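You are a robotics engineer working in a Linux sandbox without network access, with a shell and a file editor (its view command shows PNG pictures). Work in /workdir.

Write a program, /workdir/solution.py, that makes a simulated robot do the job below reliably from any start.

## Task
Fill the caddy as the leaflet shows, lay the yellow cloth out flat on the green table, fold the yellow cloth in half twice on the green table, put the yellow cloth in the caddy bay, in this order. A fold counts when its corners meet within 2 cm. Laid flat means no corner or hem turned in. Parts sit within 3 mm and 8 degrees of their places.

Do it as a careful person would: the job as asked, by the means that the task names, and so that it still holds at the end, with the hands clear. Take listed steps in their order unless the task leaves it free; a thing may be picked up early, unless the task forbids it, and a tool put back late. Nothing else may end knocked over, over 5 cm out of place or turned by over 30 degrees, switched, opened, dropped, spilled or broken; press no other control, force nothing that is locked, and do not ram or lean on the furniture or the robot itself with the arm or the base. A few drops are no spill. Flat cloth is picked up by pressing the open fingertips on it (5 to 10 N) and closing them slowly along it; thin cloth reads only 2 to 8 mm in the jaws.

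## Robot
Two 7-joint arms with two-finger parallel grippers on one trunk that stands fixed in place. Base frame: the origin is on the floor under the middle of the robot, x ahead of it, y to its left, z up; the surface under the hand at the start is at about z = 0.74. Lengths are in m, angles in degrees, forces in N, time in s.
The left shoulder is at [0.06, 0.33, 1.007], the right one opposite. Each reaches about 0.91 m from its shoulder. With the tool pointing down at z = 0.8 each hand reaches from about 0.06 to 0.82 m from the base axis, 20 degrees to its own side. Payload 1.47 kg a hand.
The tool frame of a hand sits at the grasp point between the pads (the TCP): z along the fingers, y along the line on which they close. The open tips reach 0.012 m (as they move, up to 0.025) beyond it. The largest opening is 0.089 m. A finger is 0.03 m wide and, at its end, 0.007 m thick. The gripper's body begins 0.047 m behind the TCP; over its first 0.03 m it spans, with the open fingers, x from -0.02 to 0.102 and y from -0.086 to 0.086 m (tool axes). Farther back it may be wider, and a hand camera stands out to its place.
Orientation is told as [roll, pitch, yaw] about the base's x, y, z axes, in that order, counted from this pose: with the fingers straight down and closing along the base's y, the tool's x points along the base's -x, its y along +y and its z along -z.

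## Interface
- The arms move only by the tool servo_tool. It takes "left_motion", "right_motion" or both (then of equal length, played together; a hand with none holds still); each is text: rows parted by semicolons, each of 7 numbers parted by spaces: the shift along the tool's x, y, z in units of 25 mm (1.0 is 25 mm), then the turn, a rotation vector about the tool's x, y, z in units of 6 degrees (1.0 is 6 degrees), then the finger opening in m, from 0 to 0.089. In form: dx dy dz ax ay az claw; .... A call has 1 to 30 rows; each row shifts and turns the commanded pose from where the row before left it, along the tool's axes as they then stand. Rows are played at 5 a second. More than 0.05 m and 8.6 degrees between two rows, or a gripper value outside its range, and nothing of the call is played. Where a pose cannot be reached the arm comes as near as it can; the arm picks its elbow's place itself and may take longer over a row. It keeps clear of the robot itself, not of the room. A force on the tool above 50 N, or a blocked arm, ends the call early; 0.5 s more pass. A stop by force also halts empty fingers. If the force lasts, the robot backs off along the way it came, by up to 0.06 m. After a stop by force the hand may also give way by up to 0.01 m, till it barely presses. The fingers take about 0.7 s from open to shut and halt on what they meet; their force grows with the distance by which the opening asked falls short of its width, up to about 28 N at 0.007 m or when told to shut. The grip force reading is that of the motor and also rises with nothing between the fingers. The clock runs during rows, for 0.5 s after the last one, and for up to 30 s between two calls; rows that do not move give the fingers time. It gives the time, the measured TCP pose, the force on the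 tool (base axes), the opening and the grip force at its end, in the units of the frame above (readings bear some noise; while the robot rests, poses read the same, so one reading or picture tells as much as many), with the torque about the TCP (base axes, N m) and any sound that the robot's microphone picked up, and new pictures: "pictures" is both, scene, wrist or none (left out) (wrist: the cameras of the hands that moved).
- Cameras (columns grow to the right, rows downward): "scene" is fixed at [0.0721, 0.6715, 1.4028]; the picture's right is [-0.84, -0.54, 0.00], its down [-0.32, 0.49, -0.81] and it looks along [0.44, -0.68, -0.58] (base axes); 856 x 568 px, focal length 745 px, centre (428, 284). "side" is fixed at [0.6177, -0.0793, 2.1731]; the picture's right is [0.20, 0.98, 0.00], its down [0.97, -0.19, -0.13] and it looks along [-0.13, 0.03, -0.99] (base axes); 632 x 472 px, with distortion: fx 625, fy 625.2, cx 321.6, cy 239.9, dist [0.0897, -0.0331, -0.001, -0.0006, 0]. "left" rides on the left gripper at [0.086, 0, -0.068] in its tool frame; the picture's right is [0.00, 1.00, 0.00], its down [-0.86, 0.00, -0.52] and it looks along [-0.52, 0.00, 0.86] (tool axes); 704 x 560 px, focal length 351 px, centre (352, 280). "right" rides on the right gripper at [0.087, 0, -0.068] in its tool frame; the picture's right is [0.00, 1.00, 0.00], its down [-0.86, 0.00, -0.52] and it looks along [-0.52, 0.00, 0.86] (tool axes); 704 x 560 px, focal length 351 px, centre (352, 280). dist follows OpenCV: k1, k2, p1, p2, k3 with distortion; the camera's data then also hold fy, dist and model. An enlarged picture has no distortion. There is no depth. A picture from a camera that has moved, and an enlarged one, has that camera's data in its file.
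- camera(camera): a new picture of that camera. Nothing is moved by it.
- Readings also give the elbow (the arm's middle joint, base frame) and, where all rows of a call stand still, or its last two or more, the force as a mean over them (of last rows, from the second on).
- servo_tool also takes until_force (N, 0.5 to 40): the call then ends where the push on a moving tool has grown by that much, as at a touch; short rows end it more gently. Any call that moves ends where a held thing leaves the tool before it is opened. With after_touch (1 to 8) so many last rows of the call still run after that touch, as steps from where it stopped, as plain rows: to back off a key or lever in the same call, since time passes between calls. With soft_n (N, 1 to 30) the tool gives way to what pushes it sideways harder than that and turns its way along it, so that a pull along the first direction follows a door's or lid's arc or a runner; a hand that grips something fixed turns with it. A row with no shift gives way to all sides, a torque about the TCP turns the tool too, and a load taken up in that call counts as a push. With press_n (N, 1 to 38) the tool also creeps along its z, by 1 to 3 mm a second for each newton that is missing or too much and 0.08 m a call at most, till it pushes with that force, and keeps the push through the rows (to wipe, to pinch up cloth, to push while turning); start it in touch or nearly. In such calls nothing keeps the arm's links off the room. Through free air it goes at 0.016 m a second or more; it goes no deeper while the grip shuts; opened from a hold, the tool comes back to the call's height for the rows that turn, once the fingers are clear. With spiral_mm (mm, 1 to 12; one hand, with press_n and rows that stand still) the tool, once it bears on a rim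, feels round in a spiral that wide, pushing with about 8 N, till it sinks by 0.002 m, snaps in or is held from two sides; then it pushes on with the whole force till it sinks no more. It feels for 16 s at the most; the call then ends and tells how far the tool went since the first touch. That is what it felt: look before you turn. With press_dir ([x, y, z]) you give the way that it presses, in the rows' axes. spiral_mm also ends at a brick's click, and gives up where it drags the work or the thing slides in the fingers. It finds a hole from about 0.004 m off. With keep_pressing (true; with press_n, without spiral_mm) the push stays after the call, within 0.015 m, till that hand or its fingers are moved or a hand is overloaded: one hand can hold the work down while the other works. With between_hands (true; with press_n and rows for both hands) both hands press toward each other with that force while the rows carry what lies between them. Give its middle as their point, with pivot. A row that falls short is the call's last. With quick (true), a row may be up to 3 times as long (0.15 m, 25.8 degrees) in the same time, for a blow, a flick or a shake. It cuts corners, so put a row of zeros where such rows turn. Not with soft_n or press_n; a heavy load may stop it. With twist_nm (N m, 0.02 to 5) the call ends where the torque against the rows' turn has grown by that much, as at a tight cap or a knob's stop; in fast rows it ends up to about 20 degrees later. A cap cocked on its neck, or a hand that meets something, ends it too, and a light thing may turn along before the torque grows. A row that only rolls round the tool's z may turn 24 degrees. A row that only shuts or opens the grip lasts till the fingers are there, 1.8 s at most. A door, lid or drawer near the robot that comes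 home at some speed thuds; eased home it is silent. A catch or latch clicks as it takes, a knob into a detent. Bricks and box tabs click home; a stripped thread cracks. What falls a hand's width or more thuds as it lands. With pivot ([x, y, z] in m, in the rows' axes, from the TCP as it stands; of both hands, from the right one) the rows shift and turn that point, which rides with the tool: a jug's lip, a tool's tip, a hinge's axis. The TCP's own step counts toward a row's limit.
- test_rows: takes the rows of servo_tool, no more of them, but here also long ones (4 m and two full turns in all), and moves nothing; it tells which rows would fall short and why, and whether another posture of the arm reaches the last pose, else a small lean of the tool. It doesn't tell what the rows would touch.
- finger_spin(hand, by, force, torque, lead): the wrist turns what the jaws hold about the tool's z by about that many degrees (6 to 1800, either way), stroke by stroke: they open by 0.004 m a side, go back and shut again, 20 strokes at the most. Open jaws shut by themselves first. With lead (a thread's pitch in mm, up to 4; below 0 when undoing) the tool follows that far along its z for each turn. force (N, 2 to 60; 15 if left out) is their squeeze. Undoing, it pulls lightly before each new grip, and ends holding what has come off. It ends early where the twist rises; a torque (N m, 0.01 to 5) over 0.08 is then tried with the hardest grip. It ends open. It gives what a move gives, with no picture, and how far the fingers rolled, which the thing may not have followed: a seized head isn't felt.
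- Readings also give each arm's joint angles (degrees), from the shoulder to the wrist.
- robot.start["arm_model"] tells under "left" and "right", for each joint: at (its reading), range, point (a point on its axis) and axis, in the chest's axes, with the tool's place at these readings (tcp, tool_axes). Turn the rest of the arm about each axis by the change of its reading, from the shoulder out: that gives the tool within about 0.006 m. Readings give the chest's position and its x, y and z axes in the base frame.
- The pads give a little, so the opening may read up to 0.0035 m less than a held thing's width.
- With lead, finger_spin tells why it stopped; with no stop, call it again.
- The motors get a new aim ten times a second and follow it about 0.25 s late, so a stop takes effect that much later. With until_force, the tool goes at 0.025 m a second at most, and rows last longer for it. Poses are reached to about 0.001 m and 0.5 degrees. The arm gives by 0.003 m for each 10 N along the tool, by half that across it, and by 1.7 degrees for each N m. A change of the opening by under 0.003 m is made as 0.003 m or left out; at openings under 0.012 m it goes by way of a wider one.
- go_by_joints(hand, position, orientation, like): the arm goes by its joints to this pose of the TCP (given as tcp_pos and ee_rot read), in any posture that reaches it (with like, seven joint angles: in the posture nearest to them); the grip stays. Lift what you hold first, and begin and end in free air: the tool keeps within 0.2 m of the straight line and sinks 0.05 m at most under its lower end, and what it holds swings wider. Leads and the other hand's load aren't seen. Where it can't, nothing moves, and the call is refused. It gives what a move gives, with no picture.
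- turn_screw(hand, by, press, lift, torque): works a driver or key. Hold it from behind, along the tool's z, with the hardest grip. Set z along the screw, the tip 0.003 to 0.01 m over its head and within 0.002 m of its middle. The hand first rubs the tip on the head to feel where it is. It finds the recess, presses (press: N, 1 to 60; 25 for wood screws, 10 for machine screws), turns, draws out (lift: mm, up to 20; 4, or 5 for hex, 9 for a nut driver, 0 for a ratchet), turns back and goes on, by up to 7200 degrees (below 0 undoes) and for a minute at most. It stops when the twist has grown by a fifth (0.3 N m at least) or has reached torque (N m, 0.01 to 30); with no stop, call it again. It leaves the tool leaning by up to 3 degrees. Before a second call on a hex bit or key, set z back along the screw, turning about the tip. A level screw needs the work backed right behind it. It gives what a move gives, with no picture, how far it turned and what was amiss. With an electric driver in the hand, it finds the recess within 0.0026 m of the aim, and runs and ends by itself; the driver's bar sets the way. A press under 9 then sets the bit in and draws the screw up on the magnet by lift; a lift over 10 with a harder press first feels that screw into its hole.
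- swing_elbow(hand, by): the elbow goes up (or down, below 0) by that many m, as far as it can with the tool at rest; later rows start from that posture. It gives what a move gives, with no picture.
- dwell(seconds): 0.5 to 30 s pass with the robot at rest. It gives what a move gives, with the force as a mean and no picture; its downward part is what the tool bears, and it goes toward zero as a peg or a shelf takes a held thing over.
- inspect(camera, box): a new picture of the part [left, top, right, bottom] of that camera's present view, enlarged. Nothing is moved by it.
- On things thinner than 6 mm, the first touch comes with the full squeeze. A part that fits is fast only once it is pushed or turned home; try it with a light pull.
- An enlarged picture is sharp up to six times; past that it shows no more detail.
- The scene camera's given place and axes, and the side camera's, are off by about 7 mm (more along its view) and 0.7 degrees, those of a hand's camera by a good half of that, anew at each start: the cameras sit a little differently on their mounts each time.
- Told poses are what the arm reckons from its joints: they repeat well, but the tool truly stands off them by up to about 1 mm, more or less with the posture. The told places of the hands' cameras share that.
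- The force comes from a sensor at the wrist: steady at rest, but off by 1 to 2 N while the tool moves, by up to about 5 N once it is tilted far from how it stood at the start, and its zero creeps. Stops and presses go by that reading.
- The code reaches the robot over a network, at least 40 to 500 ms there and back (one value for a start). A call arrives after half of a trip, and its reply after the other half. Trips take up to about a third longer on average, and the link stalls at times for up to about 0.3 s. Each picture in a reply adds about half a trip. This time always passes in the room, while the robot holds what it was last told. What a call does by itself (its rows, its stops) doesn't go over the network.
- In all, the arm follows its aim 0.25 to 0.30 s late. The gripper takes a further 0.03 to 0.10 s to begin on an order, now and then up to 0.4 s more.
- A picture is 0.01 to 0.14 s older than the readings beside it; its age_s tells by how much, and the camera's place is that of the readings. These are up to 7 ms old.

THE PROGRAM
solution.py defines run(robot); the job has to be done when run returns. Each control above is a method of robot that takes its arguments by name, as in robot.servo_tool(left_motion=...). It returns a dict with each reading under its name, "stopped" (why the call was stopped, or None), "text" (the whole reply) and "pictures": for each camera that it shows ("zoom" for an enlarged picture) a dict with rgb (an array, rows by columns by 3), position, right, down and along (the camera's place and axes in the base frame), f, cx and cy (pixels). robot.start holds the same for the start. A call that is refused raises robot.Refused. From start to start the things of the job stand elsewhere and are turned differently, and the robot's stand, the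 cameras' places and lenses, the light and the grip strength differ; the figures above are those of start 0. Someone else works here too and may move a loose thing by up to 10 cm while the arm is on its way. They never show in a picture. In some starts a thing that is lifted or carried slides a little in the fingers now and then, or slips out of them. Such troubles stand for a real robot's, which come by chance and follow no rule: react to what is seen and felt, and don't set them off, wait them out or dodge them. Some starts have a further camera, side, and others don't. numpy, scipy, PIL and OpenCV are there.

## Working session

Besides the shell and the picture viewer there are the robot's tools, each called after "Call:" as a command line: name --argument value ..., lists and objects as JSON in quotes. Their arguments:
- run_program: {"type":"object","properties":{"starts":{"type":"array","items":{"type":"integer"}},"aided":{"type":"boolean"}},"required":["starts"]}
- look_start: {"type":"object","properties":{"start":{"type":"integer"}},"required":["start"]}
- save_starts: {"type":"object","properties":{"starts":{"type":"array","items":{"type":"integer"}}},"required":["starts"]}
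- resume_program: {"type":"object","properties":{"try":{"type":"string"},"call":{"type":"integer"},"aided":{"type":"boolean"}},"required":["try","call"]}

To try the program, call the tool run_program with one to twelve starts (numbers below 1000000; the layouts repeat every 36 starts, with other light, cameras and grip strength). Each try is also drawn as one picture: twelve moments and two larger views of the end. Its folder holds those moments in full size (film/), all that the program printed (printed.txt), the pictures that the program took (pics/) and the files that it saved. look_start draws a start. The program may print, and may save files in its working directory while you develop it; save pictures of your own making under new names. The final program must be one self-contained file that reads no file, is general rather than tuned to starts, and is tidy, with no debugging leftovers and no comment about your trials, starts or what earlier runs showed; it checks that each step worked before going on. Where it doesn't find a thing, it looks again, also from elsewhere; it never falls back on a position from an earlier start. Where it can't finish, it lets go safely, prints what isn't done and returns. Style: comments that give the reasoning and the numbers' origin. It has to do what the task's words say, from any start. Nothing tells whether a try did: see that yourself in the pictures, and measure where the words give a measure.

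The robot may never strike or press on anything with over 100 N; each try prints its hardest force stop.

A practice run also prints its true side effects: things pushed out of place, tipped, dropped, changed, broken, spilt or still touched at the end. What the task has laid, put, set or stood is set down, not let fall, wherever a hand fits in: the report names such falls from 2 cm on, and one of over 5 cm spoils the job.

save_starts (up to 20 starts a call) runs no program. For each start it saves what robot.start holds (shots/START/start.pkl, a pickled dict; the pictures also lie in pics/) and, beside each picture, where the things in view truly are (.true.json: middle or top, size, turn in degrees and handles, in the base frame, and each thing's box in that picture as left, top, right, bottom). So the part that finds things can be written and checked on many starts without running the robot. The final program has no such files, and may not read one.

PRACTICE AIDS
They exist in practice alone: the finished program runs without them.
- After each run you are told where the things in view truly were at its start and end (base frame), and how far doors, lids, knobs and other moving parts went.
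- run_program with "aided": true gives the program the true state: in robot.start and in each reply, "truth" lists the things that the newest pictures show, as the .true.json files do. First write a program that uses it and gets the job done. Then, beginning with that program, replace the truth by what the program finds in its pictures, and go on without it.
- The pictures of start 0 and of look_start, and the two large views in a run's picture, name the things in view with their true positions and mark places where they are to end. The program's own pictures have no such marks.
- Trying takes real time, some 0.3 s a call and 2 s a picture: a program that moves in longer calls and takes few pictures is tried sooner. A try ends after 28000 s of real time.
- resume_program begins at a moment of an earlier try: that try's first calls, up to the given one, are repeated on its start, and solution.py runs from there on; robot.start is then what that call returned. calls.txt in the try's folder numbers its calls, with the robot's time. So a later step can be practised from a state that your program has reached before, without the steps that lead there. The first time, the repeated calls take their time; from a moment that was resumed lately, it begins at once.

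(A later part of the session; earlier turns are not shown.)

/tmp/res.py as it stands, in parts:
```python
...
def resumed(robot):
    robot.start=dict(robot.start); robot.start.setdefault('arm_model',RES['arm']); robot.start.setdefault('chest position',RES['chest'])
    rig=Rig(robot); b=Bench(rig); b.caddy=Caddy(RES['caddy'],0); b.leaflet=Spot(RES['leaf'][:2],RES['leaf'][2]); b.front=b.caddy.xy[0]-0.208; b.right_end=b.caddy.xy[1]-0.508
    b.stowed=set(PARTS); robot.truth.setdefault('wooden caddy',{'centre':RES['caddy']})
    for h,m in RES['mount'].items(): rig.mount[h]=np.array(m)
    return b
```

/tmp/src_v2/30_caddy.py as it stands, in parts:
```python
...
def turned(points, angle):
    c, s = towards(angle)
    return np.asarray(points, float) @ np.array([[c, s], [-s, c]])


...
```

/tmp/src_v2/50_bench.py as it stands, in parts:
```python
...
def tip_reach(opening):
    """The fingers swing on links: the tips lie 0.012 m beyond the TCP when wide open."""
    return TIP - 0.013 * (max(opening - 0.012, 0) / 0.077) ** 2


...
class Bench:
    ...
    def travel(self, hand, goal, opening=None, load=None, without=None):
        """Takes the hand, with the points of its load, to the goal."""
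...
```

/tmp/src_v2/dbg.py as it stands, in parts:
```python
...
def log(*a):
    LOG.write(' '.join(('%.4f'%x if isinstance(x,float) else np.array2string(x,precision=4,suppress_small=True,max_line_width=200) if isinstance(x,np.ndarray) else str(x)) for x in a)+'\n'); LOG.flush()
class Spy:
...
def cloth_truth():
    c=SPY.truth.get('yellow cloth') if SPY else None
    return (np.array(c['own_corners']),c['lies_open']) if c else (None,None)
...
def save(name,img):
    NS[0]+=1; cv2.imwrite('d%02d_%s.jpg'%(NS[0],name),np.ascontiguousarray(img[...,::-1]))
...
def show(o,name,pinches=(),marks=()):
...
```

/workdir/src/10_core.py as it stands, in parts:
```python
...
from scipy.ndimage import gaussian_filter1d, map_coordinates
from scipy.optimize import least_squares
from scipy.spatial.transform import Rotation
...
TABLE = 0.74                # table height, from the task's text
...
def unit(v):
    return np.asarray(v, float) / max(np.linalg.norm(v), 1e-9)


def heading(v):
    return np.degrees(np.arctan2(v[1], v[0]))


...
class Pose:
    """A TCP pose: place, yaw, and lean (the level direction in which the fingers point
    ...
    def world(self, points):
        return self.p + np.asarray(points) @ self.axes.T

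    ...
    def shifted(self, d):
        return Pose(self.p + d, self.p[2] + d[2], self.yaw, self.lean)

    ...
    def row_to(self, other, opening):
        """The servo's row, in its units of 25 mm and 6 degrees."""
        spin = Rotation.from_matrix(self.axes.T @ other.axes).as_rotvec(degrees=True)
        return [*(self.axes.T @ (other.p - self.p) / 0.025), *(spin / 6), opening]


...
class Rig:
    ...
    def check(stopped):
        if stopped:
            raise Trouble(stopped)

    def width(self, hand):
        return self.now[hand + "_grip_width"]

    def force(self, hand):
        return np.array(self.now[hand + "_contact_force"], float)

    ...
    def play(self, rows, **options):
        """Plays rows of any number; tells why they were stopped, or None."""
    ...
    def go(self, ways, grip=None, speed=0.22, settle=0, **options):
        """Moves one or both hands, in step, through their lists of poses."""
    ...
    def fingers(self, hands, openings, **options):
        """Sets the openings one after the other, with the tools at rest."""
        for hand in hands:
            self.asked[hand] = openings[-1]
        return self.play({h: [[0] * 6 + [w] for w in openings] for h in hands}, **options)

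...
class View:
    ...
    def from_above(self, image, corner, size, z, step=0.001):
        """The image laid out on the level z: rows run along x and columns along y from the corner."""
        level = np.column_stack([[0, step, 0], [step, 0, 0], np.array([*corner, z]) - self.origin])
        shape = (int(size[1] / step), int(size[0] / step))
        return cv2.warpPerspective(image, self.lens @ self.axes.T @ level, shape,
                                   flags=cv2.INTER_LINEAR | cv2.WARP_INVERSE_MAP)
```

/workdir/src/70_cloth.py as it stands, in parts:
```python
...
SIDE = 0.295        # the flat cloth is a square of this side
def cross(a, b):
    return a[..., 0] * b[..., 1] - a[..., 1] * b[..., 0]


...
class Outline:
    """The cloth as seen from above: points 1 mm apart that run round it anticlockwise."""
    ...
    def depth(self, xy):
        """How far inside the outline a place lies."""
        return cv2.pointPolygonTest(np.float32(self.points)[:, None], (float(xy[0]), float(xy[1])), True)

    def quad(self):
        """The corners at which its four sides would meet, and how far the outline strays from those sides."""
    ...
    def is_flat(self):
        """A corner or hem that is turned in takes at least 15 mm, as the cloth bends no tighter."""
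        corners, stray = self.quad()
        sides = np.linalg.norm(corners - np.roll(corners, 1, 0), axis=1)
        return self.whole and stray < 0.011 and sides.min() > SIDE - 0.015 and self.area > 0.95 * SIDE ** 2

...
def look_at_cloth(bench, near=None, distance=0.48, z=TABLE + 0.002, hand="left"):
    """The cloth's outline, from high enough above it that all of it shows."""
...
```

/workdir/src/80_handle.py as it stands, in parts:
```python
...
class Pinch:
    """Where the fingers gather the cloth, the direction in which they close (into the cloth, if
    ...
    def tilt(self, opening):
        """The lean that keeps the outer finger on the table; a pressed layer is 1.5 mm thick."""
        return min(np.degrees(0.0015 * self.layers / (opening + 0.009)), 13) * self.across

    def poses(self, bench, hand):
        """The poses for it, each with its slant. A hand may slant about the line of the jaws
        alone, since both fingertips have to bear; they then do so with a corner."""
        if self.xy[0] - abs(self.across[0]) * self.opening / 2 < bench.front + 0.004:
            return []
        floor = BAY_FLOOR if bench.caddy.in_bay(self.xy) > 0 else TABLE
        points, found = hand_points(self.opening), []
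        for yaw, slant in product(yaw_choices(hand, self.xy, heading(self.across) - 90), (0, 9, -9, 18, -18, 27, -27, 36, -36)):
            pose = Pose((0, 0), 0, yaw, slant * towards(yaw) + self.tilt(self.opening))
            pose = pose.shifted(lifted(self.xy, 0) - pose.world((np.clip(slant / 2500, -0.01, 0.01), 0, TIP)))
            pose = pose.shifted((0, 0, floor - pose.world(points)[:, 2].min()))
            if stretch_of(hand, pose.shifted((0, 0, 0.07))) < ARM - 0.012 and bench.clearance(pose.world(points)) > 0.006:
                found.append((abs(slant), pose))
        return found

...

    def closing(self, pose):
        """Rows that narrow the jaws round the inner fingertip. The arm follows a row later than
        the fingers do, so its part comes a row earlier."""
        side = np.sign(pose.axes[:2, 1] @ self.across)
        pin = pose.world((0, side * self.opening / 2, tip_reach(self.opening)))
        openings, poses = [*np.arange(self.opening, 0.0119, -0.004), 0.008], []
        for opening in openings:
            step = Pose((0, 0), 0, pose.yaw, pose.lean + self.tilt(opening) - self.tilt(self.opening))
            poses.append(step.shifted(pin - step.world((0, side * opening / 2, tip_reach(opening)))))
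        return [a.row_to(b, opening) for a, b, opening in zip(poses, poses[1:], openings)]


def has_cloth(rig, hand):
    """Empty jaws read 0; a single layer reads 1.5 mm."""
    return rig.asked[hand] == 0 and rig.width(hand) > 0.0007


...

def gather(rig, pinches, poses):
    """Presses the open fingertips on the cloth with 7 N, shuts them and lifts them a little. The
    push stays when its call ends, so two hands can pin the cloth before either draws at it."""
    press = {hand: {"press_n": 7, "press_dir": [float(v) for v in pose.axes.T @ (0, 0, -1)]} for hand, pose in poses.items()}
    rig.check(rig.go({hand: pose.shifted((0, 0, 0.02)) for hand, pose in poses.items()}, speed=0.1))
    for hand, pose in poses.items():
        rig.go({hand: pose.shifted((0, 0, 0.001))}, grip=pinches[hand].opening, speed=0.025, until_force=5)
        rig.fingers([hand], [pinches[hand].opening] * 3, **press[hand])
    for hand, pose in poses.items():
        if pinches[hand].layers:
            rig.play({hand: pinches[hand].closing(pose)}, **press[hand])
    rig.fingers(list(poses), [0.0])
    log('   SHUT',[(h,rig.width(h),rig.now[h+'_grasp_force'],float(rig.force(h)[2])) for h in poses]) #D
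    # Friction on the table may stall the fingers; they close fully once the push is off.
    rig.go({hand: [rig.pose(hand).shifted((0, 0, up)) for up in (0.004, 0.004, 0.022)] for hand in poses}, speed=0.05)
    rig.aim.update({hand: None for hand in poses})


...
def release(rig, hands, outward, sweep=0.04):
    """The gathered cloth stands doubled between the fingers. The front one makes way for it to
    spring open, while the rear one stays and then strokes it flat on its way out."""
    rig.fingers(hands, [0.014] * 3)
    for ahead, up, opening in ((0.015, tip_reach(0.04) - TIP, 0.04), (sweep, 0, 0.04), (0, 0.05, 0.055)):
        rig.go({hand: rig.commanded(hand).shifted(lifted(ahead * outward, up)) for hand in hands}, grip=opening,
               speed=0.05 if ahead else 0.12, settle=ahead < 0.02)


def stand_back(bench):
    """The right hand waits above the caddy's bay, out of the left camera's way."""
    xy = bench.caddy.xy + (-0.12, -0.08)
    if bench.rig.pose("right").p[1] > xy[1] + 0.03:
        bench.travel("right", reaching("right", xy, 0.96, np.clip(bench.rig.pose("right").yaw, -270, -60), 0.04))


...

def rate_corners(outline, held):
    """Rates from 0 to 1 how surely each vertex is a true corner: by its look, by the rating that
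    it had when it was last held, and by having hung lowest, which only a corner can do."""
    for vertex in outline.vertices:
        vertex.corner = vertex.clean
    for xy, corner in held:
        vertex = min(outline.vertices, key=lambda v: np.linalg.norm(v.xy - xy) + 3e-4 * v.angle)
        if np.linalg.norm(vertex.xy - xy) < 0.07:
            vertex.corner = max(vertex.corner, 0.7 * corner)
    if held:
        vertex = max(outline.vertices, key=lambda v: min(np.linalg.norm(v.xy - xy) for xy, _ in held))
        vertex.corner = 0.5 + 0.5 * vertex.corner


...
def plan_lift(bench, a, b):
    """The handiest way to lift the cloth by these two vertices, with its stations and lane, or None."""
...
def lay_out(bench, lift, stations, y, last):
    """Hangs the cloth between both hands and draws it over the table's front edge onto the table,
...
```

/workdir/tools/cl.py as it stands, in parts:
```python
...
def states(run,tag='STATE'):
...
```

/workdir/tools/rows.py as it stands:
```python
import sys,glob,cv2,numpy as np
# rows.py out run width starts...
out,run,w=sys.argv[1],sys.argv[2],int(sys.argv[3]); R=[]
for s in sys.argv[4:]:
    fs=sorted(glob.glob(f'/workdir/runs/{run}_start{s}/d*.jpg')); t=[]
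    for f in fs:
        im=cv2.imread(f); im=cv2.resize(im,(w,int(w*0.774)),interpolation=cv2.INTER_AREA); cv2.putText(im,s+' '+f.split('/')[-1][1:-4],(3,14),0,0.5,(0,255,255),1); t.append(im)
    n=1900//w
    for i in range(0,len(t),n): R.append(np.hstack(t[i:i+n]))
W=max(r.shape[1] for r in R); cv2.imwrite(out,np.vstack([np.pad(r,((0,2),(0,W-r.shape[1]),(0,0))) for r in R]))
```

View /tmp/a.jpg

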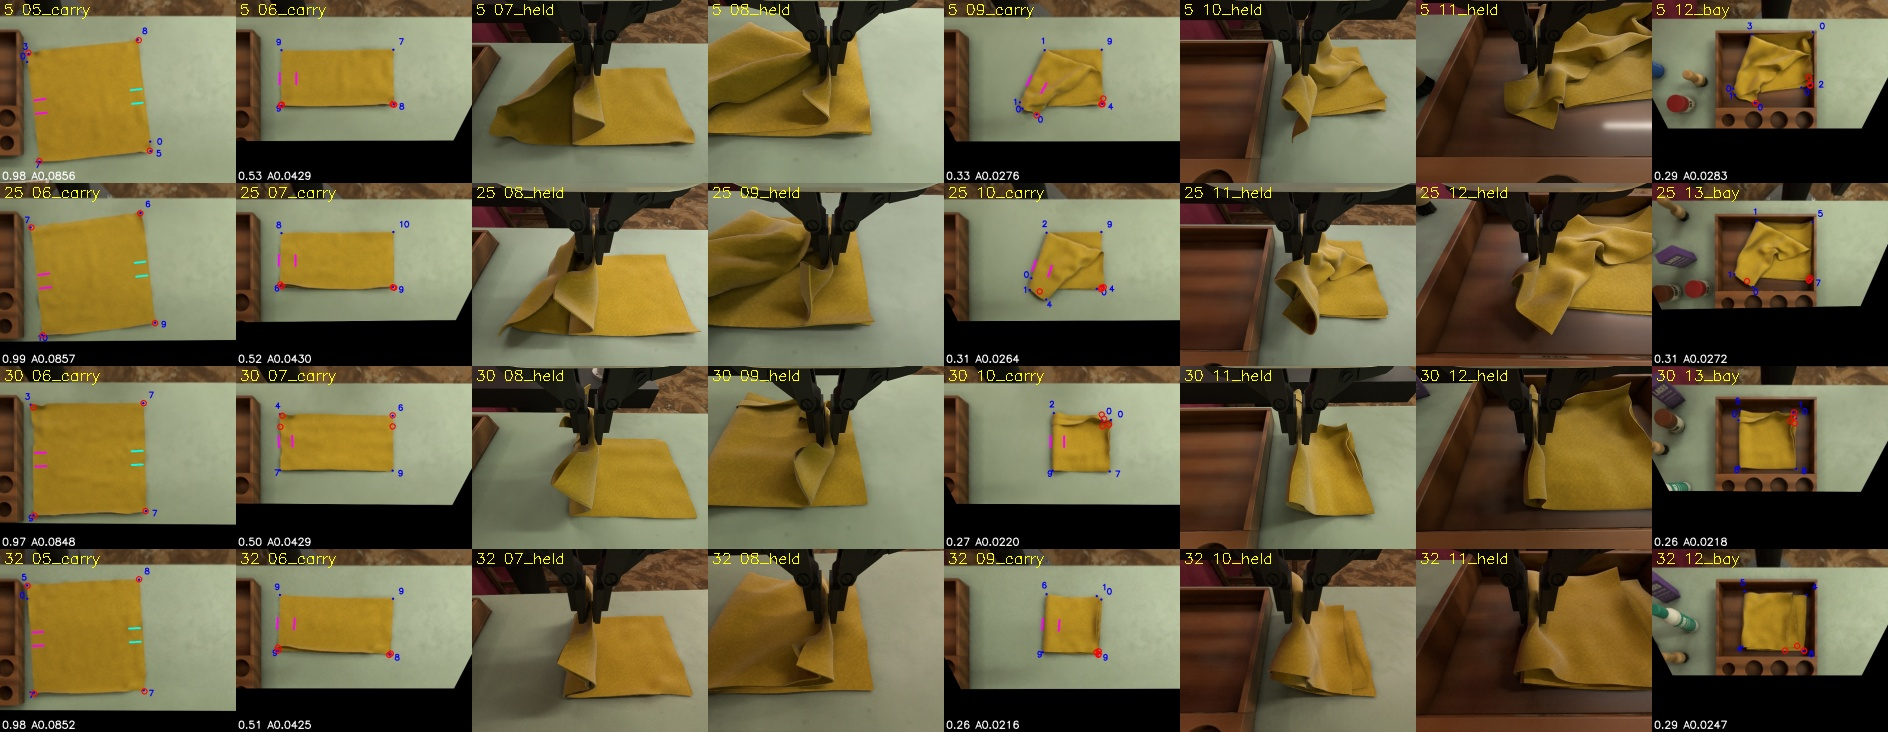

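```bash
cd /workdir && python3 - <<'EOF'
p='src/80_handle.py'; s=open(p).read()
a=s.index('    def closing(self, pose):'); b=s.index('def has_cloth')
s=s[:a]+'''    def narrowed(self, pose, opening):
        """The pose with the inner fingertip in the same place, at another opening."""
        side = np.sign(pose.axes[:2, 1] @ self.across)
        pin = pose.world((0, side * self.opening / 2, tip_reach(self.opening)))
        pose = Pose((0, 0), 0, pose.yaw, pose.lean + self.tilt(opening) - self.tilt(self.opening))
        return pose.shifted(pin - pose.world((0, side * opening / 2, tip_reach(opening))))

    def rows(self, pose, openings):
        """Rows that move the outer finger alone. The arm follows a row later than the fingers
        do, so its part comes a row earlier."""
        poses = [self.narrowed(pose, opening) for opening in [*openings, openings[-1]]]
        return [a.row_to(b, opening) for a, b, opening in zip(poses, poses[1:], openings)]


'''+s[b:]
s=s.replace("pinches[hand].closing(pose)","pinches[hand].rows(pose, np.arange(pinches[hand].opening, 0.0119, -0.004))")
s=s.replace("min(np.degrees(0.0015 * self.layers / (opening + 0.009)), 13)","min(np.degrees(LAYER * self.layers / (opening + 0.009)), 15)")
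s=s.replace("        if self.xy[0] - abs(self.across[0]) * self.opening / 2 < bench.front + 0.004:","        if self.xy[0] + (self.across[0] if self.layers < 0 else -abs(self.across[0])) * self.opening / 2 < bench.front + 0.004:")
s=s.replace('''def gather(rig, pinches, poses):''','''def pressing(pose):
    return {"press_n": 7, "press_dir": [float(v) for v in pose.axes.T @ (0, 0, -1)]}


def press_down(rig, hand, pose, opening):
    """Sets the fingertips down with 7 N. The push stays when its call ends."""
    rig.go({hand: pose.shifted((0, 0, 0.001))}, grip=opening, speed=0.025, until_force=5)
    rig.fingers([hand], [opening] * 3, **pressing(pose))


def gather(rig, pinches, poses):''')
s=s.replace('''    press = {hand: {"press_n": 7, "press_dir": [float(v) for v in pose.axes.T @ (0, 0, -1)]} for hand, pose in poses.items()}
''','').replace('''        rig.go({hand: pose.shifted((0, 0, 0.001))}, grip=pinches[hand].opening, speed=0.025, until_force=5)
        rig.fingers([hand], [pinches[hand].opening] * 3, **press[hand])
''','''        press_down(rig, hand, pose, pinches[hand].opening)
        log('   PRESS',hand,pinches[hand].layers,pinches[hand].opening,1000*(rig.pose(hand).p[2]-pose.p[2]),float(rig.force(hand)[2]),'at',1000*cross(np.array(rig.now[hand+'_torque'])[:2],pinches[hand].across)/-max(rig.force(hand)[2],1)) #D
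''').replace("**press[hand])","**pressing(pose))")
s=s.replace('''def rate_corners(''','''def square_round(outline):
    """The corners of the square that the cloth would cover with its turned-in parts opened. Where
    that is not plain, it is the far hem that is missing, as that was held last."""
    def corners(x):
        return x[:2] + turned(SIDE / 2 * np.array([(-1, -1), (1, -1), (1, 1), (-1, 1)]), x[2])

    def misfit(x):
        outside = np.abs(turned(outline.points[::4] - x[:2], -x[2])).max(1) - SIDE / 2
        return np.log1p((outside / 0.003) ** 2).clip(0, 2.5).mean() + 100 * np.maximum(outside - 0.003, 0).mean() - 5 * x[0]

    box = np.float64(cv2.boxPoints(cv2.minAreaRect(np.float32(outline.points))))
    starts = [(*(b + SIDE / 2 * (unit(a - b) + unit(c - b))), heading(a - b)) for a, b, c in zip(box, np.roll(box, 1, 0), np.roll(box, 2, 0))]
    fits = [minimize(misfit, x, method="Nelder-Mead", options={"initial_simplex": x + np.diag([0.004, 0.004, 2, 0])[:, :3], "xatol": 0.01, "fatol": 1e-3})
            for x in np.array(starts)]
    return corners(min(fits, key=lambda fit: fit.fun).x)


def flaws_of(outline):
    """The places at which cloth is missing from that square, the deepest first: how deep, the
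    point of the outline there, and the direction outward."""
    corners, flaws = square_round(outline), []
    for a, b in zip(corners, np.roll(corners, 1, 0)):
        for place in (a + t * (b - a) for t in (0, 0.2, 0.5, 0.8)):
            rim = outline.points[np.linalg.norm(outline.points - place, axis=1).argmin()]
            if outline.depth(place) < 0:
                # A small gap tells little of its direction; that is then outward from the middle.
                flaws.append((np.linalg.norm(place - rim), rim, unit(place - rim + 0.05 * (place - corners.mean(0)))))
    return sorted(flaws, key=lambda flaw: -flaw[0])


def smooth_out(bench, depth, rim, outward):
    """One finger pins the cloth behind a flap that lies on top of it. The other one glides
    outward just above the cloth, rolls the flap open and irons its crease."""
    rig, opening = bench.rig, min(2 * depth + 0.05, 0.084)
    stroke = Pinch(rim + (opening / 2 - depth - 0.035) * outward, -outward, opening, GLIDE)
    pose = stroke.pose(bench, "left", 180)
    first = stroke.narrowed(pose, 0.014)
    bench.travel("left", first.shifted((0, 0, 0.04)), 0.014)
    rig.check(rig.go({"left": first.shifted((0, 0, 0.014))}))
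    press_down(rig, "left", first, 0.014)
    if ZOOM: zoom(bench,'pin') #D
    rig.play({"left": stroke.rows(pose, np.linspace(0.014, opening, int(opening / 0.005)))}, **pressing(first))
    if ZOOM: zoom(bench,'spread') #D
    rig.go({"left": rig.pose("left").shifted((0, 0, 0.05))}, grip=opening)


def rate_corners(''')
s=s.replace('''               speed=0.05 if ahead else 0.12, settle=ahead < 0.02)
''','''               speed=0.05 if ahead else 0.12, settle=ahead < 0.02)
        if ZOOM and ahead: [zoom(rig,'rel',h) for h in hands] #D
''').replace('''    rig.fingers(hands, [0.014] * 3)
''','''    if ZOOM: [zoom(rig,'laid',h) for h in hands] #D
    rig.fingers(hands, [0.014] * 3)
''').replace('''    # Friction on the table may''','''    if ZOOM: [zoom(rig,'shut',h) for h in poses] #D
    # Friction on the table may''')
open(p,'w').write(s)
p='src/10_core.py'; s=open(p).read(); s=s.replace("import least_squares","import least_squares, minimize"); open(p,'w').write(s)
EOF
cat >> src/dbg.py <<'EOF'
ZOOM=False
def zoom(rig,tag,hand='left'):
    rig=getattr(rig,'rig',rig); p=rig.robot.inspect(camera=hand,box=[212,215,492,430])['pictures']; save(tag+'_'+hand[0],list(p.values())[0]['rgb']); log('  C',tag,cloth_truth()[0].round(3).tolist(),'w',rig.width(hand))
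EOF
cat > exp5.py <<'EOF'

ROUNDS=12; HEM_OPEN=0.036; HEM_IN=0.018; LOW=0.0035; LAYER=0.0015; GLIDE=-0.4
def state(bench):
    stand_back(bench); o=look_at_cloth(bench); log('STATE',o.area,cloth_truth()[1],o.whole,o.quad()[1],o.is_flat(),cloth_truth()[0].round(3).tolist()); show(o,'state'); return o
def run(robot):
    global SPY,ZOOM,LAYER
    SPY=robot=Spy(robot); bench=resumed(robot); rig=bench.rig
    for xy in ((0.45,0.45),(0.45,0.3)):
        p=Pose(xy,TABLE+tip_reach(0.036),180); bench.travel('left',p.shifted((0,0,0.02)),0.036); rig.go({'left':p.shifted((0,0,0.005))})
        for f in (2,4,7,12):
            rig.fingers(['left'],[0.036]*10,press_n=f); log('TOUCH',xy,f,1000*(rig.pose('left').p[2]-p.p[2]),float(rig.force('left')[2]),rig.now['left_torque'])
        rig.go({'left':rig.pose('left').shifted((0,0,0.03))})
    ZOOM=True; o=state(bench)
    for k in range(2):
        LAYER=(0.0015,0.0025)[k]
        rate_corners(o,[]); a,b=sorted(sorted(o.vertices,key=lambda v:v.angle)[:4],key=lambda v:v.xy[0])[:2]
        lay_out(bench,*plan_lift(bench,a,b)); o=state(bench)
        F=flaws_of(o); log('FLAWS',[(round(d,3),r.round(2).tolist(),round(heading(u))) for d,r,u in F[:5]]); done=[]
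        for d,r,u in F:
            if len(done)<2 and all(np.linalg.norm(r-x)>0.12 for x in done): smooth_out(bench,d,r,u); done.append(r)
        o=state(bench)
EOF
python3 tools/resume.py 014_start17 > /tmp/res.py; tools/build.sh "/tmp/res.py exp5.py"
cat > /tmp/t.py <<'EOF'
exec(open('/workdir/tools/cl.py').read())
import time
T=[]
for s in (1,8,19,22,31):
    b,S=states(f'/workdir/runs/028_start{s}','STATE 0')
    for v,c in S:
        o=Outline(v,b)
        if o.area<0.07: continue
        t=time.time(); q=square_round(o); F=flaws_of(o); t=time.time()-t
        c0=np.array([b.front-0.04,b.caddy.xy[1]+0.1]); im=v.from_above(v.image,c0,(0.44,0.44),o.z).astype(np.uint8).copy(); px=lambda q:tuple(int(v) for v in((np.array(q[:2])-c0)*1000)[::-1])
        cv2.polylines(im,[np.array([px(p) for p in q])],True,(0,0,255),1)
        for d,r,u in F[:3]:
            if d>0.006: cv2.arrowedLine(im,px(r-(d+0.035)*u),px(r+d*u),(255,0,0),2)
        T.append(cv2.resize(im,(220,220),interpolation=cv2.INTER_AREA)[...,::-1])
print(t); T=T[:24]; T+=[T[0]*0]*(-len(T)%8); cv2.imwrite('/tmp/a.jpg',np.vstack([np.hstack(T[i:i+8]) for i in range(0,len(T),8)]))
EOF
python3 /tmp/t.py
```

```text
0.02204132080078125
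```

View /tmp/a.jpg

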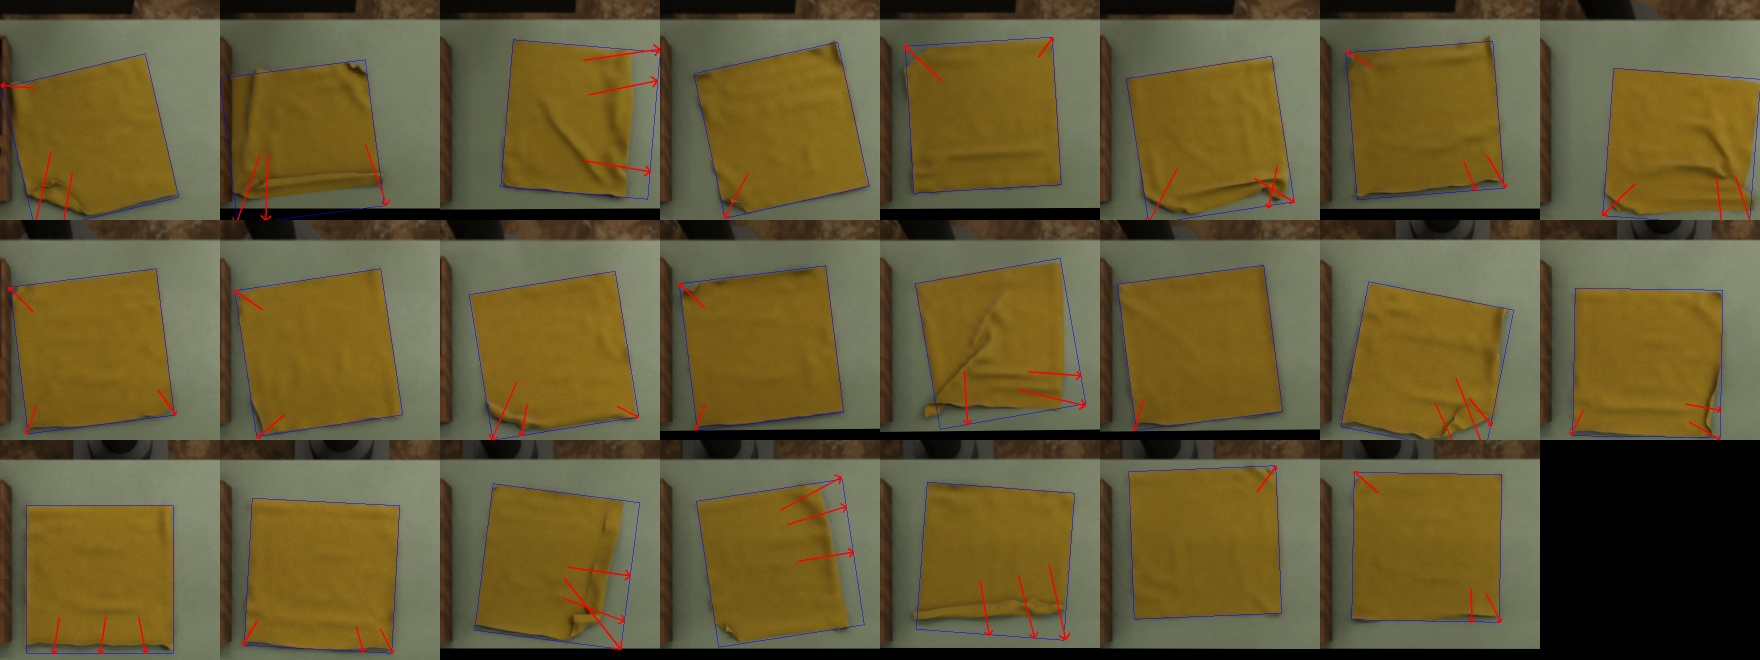

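Call:
resume_program --try "014_start17" --call 123 --aided true

```text
start 17: the program ran to its end; ended at 505 s after 134 calls; force stops 0; side effects: none; picture: runs/029_start17/film.png
truly, at the start (base frame, m): black cream jar middle [0.503, -0.243, 0.765], turned -11.0 degrees; brown cream jar middle [0.422, -0.291, 0.765], turned -36.0 degrees; red cream jar middle [0.591, -0.249, 0.765], turned 25.0 degrees; round dauber middle [0.486, -0.324, 0.775], turned 177.0 degrees; small cleaner bottle middle [0.637, -0.339, 0.796], turned -95.0 degrees; proofing spray can middle [0.567, -0.323, 0.801], turned 97.0 degrees; suede rubber pack middle [0.602, -0.395, 0.77], turned 178.0 degrees; lace pack middle [0.335, -0.319, 0.776], turned 158.0 degrees; yellow cloth middle [0.557, 0.289, 0.76], its own corners [[0.64, 0.321, 0.749], [0.589, 0.251, 0.741], [0.604, 0.214, 0.764], [0.499, 0.407, 0.742]], 21% lying open; green table top [0.62, 0.08, 0.74], turned -90.0 degrees; caddy bay top [0.422, -0.06, 0.746], turned -90.0 degrees; wooden caddy middle [0.48, -0.06, 0.758], turned -90.0 degrees
truly, at the end (base frame, m): black cream jar middle [0.503, -0.243, 0.765], turned -11.0 degrees; brown cream jar middle [0.422, -0.291, 0.765], turned -36.0 degrees; red cream jar middle [0.591, -0.249, 0.765], turned 25.0 degrees; round dauber middle [0.486, -0.324, 0.775], turned 177.0 degrees; small cleaner bottle middle [0.637, -0.339, 0.796], turned -95.0 degrees; proofing spray can middle [0.567, -0.323, 0.801], turned 97.0 degrees; suede rubber pack middle [0.602, -0.395, 0.77], turned 178.0 degrees; lace pack middle [0.335, -0.319, 0.776], turned 158.0 degrees; yellow cloth middle [0.48, 0.245, 0.742], its own corners [[0.344, 0.085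, 0.741], [0.323, 0.382, 0.746], [0.614, 0.401, 0.752], [0.639, 0.113, 0.742]], 100% lying open; green table top [0.62, 0.08, 0.74], turned -90.0 degrees; caddy bay top [0.422, -0.06, 0.746], turned -90.0 degrees; wooden caddy middle [0.48, -0.06, 0.758], turned -90.0 degrees
```

```bash
cd /workdir; grep -h "TOUCH\|PRESS\|GRIP\|FLAWS\|STATE" runs/029*/log.txt | cut -c1-200 | sed 's/np.float64//g'; python3 tools/rows.py /tmp/a.jpg 029 236 17
```

```text
TOUCH (0.45, 0.45) 2 0.7629 2.5000 [-0.04, -0.04, 0.01]
TOUCH (0.45, 0.45) 4 0.7629 5.2000 [-0.06, -0.05, -0.01]
TOUCH (0.45, 0.45) 7 0.7629 5.3000 [-0.05, -0.05, 0.0]
TOUCH (0.45, 0.45) 12 0.6629 12.3000 [-0.1, -0.01, -0.01]
TOUCH (0.45, 0.3) 2 2.4629 0.9000 [-0.05, -0.04, 0.0]
TOUCH (0.45, 0.3) 4 2.4629 5.1000 [0.0, -0.03, 0.0]
TOUCH (0.45, 0.3) 7 2.4629 7.0000 [-0.02, -0.03, 0.0]
TOUCH (0.45, 0.3) 12 2.3629 11.7000 [-0.05, 0.01, -0.01]
STATE 0.0855 0.9900 True 0.0053 True [[0.33, 0.085, 0.741], [0.308, 0.378, 0.747], [0.591, 0.406, 0.754], [0.625, 0.119, 0.741]]
   PRESS right 1 0.0360 0.1430 9.3000 at 19.2566
   PRESS left 1 0.0360 0.7430 8.8000 at 6.8590
   GRIP [('right', 0.0032, 3.3, 0.036, 1, 2), ('left', 0.0032, 8.5, 0.036, 1, 2)]
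STATE 0.0850 0.9900 True 0.0212 False [[0.632, 0.107, 0.755], [0.625, 0.393, 0.761], [0.357, 0.415, 0.741], [0.345, 0.121, 0.745]]
FLAWS [((0.026), [0.63, 0.39], 32), ((0.009), [0.63, 0.11], -42), ((0.004), [0.36, 0.41], 135), ((0.003), [0.64, 0.17], -25), ((0.003), [0.65, 0.34], 
STATE 0.0853 1.0000 True 0.0037 True [[0.646, 0.111, 0.75], [0.655, 0.405, 0.741], [0.364, 0.416, 0.741], [0.355, 0.122, 0.745]]
   PRESS right 1 0.0360 0.0114 8.8000 at 19.8732
   PRESS left 1 0.0360 0.7114 8.2000 at 23.2725
   GRIP [('right', 0.0029, 6.2, 0.036, 1, 3), ('left', 0.0029, 6.0, 0.036, 1, 3)]
STATE 0.0856 1.0000 True 0.0050 True [[0.344, 0.085, 0.741], [0.323, 0.382, 0.745], [0.612, 0.4, 0.752], [0.637, 0.117, 0.741]]
FLAWS [((0.008), [0.63, 0.12], -50), ((0.006), [0.61, 0.4], 48), ((0.004), [0.35, 0.09], -138), ((0.003), [0.32, 0.38], 143), ((0.002), [0.33, 0.32], 
STATE 0.0858 1.0000 True 0.0026 True [[0.344, 0.085, 0.741], [0.323, 0.382, 0.746], [0.614, 0.401, 0.752], [0.639, 0.113, 0.742]]
```

View /tmp/a.jpg

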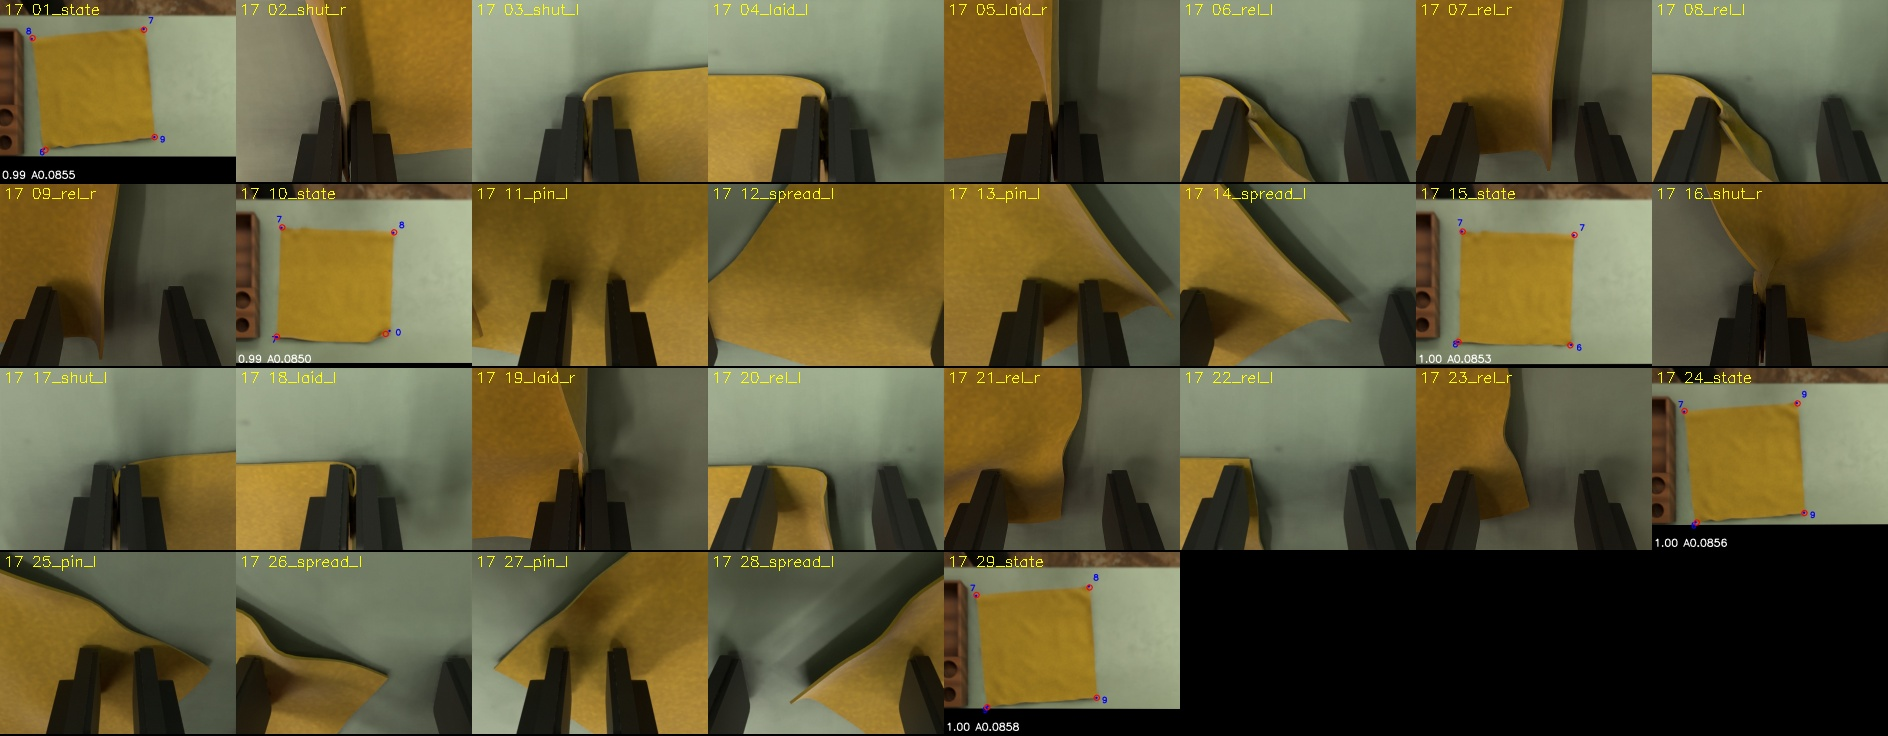

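```bash
cd /workdir && for s in 14 22; do grep -B7 "^TROUBLE" runs/028_start$s/log.txt | cut -c1-330 | sed 's/ e\[[^]]*\]//g; s/ j7=[-0-9]*//g; s/ r\[[^]]*\]//g'; echo; done; grep -h STRETCH runs/028*/log.txt | awk '{printf "%d>%d ",$2*1000,$3*1000}'
```

```text
  #68 115.6 servo_  l n1 p[0.5021, 0.4115, 0.7661] F[0.3, -0.4, 4.2] w0.0028 g7 r n1 p[0.6453, 0.2661, 0.7714] F[-2.1, 1.1, 6.0] w0.0069 g23
   SHUT [('right', 0.0069, 23.2, 6.0), ('left', 0.0028, 7.1, 4.2)]
  #69 117.5 servo_  l n4 p[0.5015, 0.4116, 0.784] F[1.1, -2.3, 0.0] w0.0028 g7 r n4 p[0.6457, 0.2646, 0.7863] F[-1.7, 1.7, 0.0] w0.0032 g28
   GRIP [('right', 0.0032, 28.2, 0.04, 0, 36), ('left', 0.0028, 6.9, 0.036, 1, 2)]
  #70 121.1 servo_  l n15 p[0.3719, 0.4276, 1.0958] F[-0.9, -9.1, -0.6] w0.0028 g7 r n15 p[0.3695, 0.221, 1.0974] F[0.7, 8.9, -0.3] w0.0032 g28
  #71 123.9 servo_ until_force=3 l n30 p[0.3727, 0.4896, 1.0977] F[-0.2, 0.1, 0.2] w0.0004 g0 STOP stopped in row 12 (left hand): the held thing left the tool; the commanded pose is now the measured one
   STRETCH 0.2084 0.2594
TROUBLE the cloth is not in the fingers
--
  #122 219.6 servo_ until_force=5 l n4 p[0.4901, 0.4463, 0.7684] F[-1.0, -0.1, 1.9] w0.0400 g0 STOP stopped in row 4 (left hand): the force on the tool changed by as much as was asked; the commanded pose now lies on the row's line, as far along as the tool got
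  #123 220.8 servo_ press_n=7 press_dir=[0.0, 0.0, 1.0] l n3 p[0.4907, 0.4461, 0.7676] F[-1.2, -1.0, 5.8] w0.0405 g0
  #124 221.9 servo_  l n1 p[0.4923, 0.4463, 0.7689] F[0.4, -0.8, 7.3] w0.0048 g28 r n1 p[0.4831, 0.1911, 0.7663] F[0.0, 0.0, 1.9] w0.0013 g28
   SHUT [('right', 0.0013, 27.9, 1.9), ('left', 0.0048, 28.1, 7.3)]
  #125 223.5 servo_  l n4 p[0.4895, 0.4466, 0.7866] F[-0.4, -0.4, 0.0] w0.0043 g28 r n4 p[0.4828, 0.1915, 0.7883] F[-0.1, 0.3, 0.1] w0.0013 g28
   GRIP [('right', 0.0013, 28.3, 0.04, 0, 0), ('left', 0.0043, 27.7, 0.04, 0, 0)]
  #126 227.0 servo_  l n15 p[0.3716, 0.431, 1.0944] F[-0.4, -0.8, -0.2] w0.0043 g28 r n15 p[0.3725, 0.1751, 1.0943] F[0.1, 0.9, -0.3] w0.0004 g28
TROUBLE the cloth is not in the fingers

  #94 207.9 servo_  l n1 p[0.5479, 0.0613, 0.7658] F[-0.2, -1.4, 5.2] w0.0028 g5 r n1 p[0.5286, -0.0852, 0.7666] F[0.1, 0.6, 6.9] w0.0028 g25
   SHUT [('right', 0.0028, 25.0, 6.9), ('left', 0.0028, 4.6, 5.2)]
  #95 209.5 servo_  l n4 p[0.5466, 0.0618, 0.7848] F[-0.5, -2.9, -0.3] w0.0028 g5 r n4 p[0.5268, -0.0862, 0.7837] F[0.7, 2.9, 0.1] w0.0028 g25
   GRIP [('right', 0.0028, 24.9, 0.04, 0, 0), ('left', 0.0028, 4.7, 0.036, 1, 2)]
  #96 215.5 servo_  l n25 p[0.4698, 0.111, 1.0985] F[1.0, -2.8, -0.6] w0.0025 g4 r n25 p[0.4728, -0.0492, 1.0962] F[0.6, 4.0, 0.3] w0.0028 g25
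  #97 217.0 servo_ until_force=3 l n30 p[0.4698, 0.1349, 1.0995] F[1.3, 1.4, -0.6] w0.0000 g14 STOP stopped in row 5 (left hand): the held thing left the tool; the commanded pose is now the measured one
   STRETCH 0.1505 0.1645
TROUBLE the cloth is not in the fingers

224>238 200>197 204>225 249>255 222>204 202>368 208>259 217>263 218>211 208>205 196>207 194>221 152>136 150>164 184>200 223>226 172>245 236>229 266>292 171>185 206>234 214>211 242>239 249>253 250>253 225>245 248>277 203>194 216>221 250>244 220>216 151>220 258>305 228>235 192>203 170>176 189>198 
```

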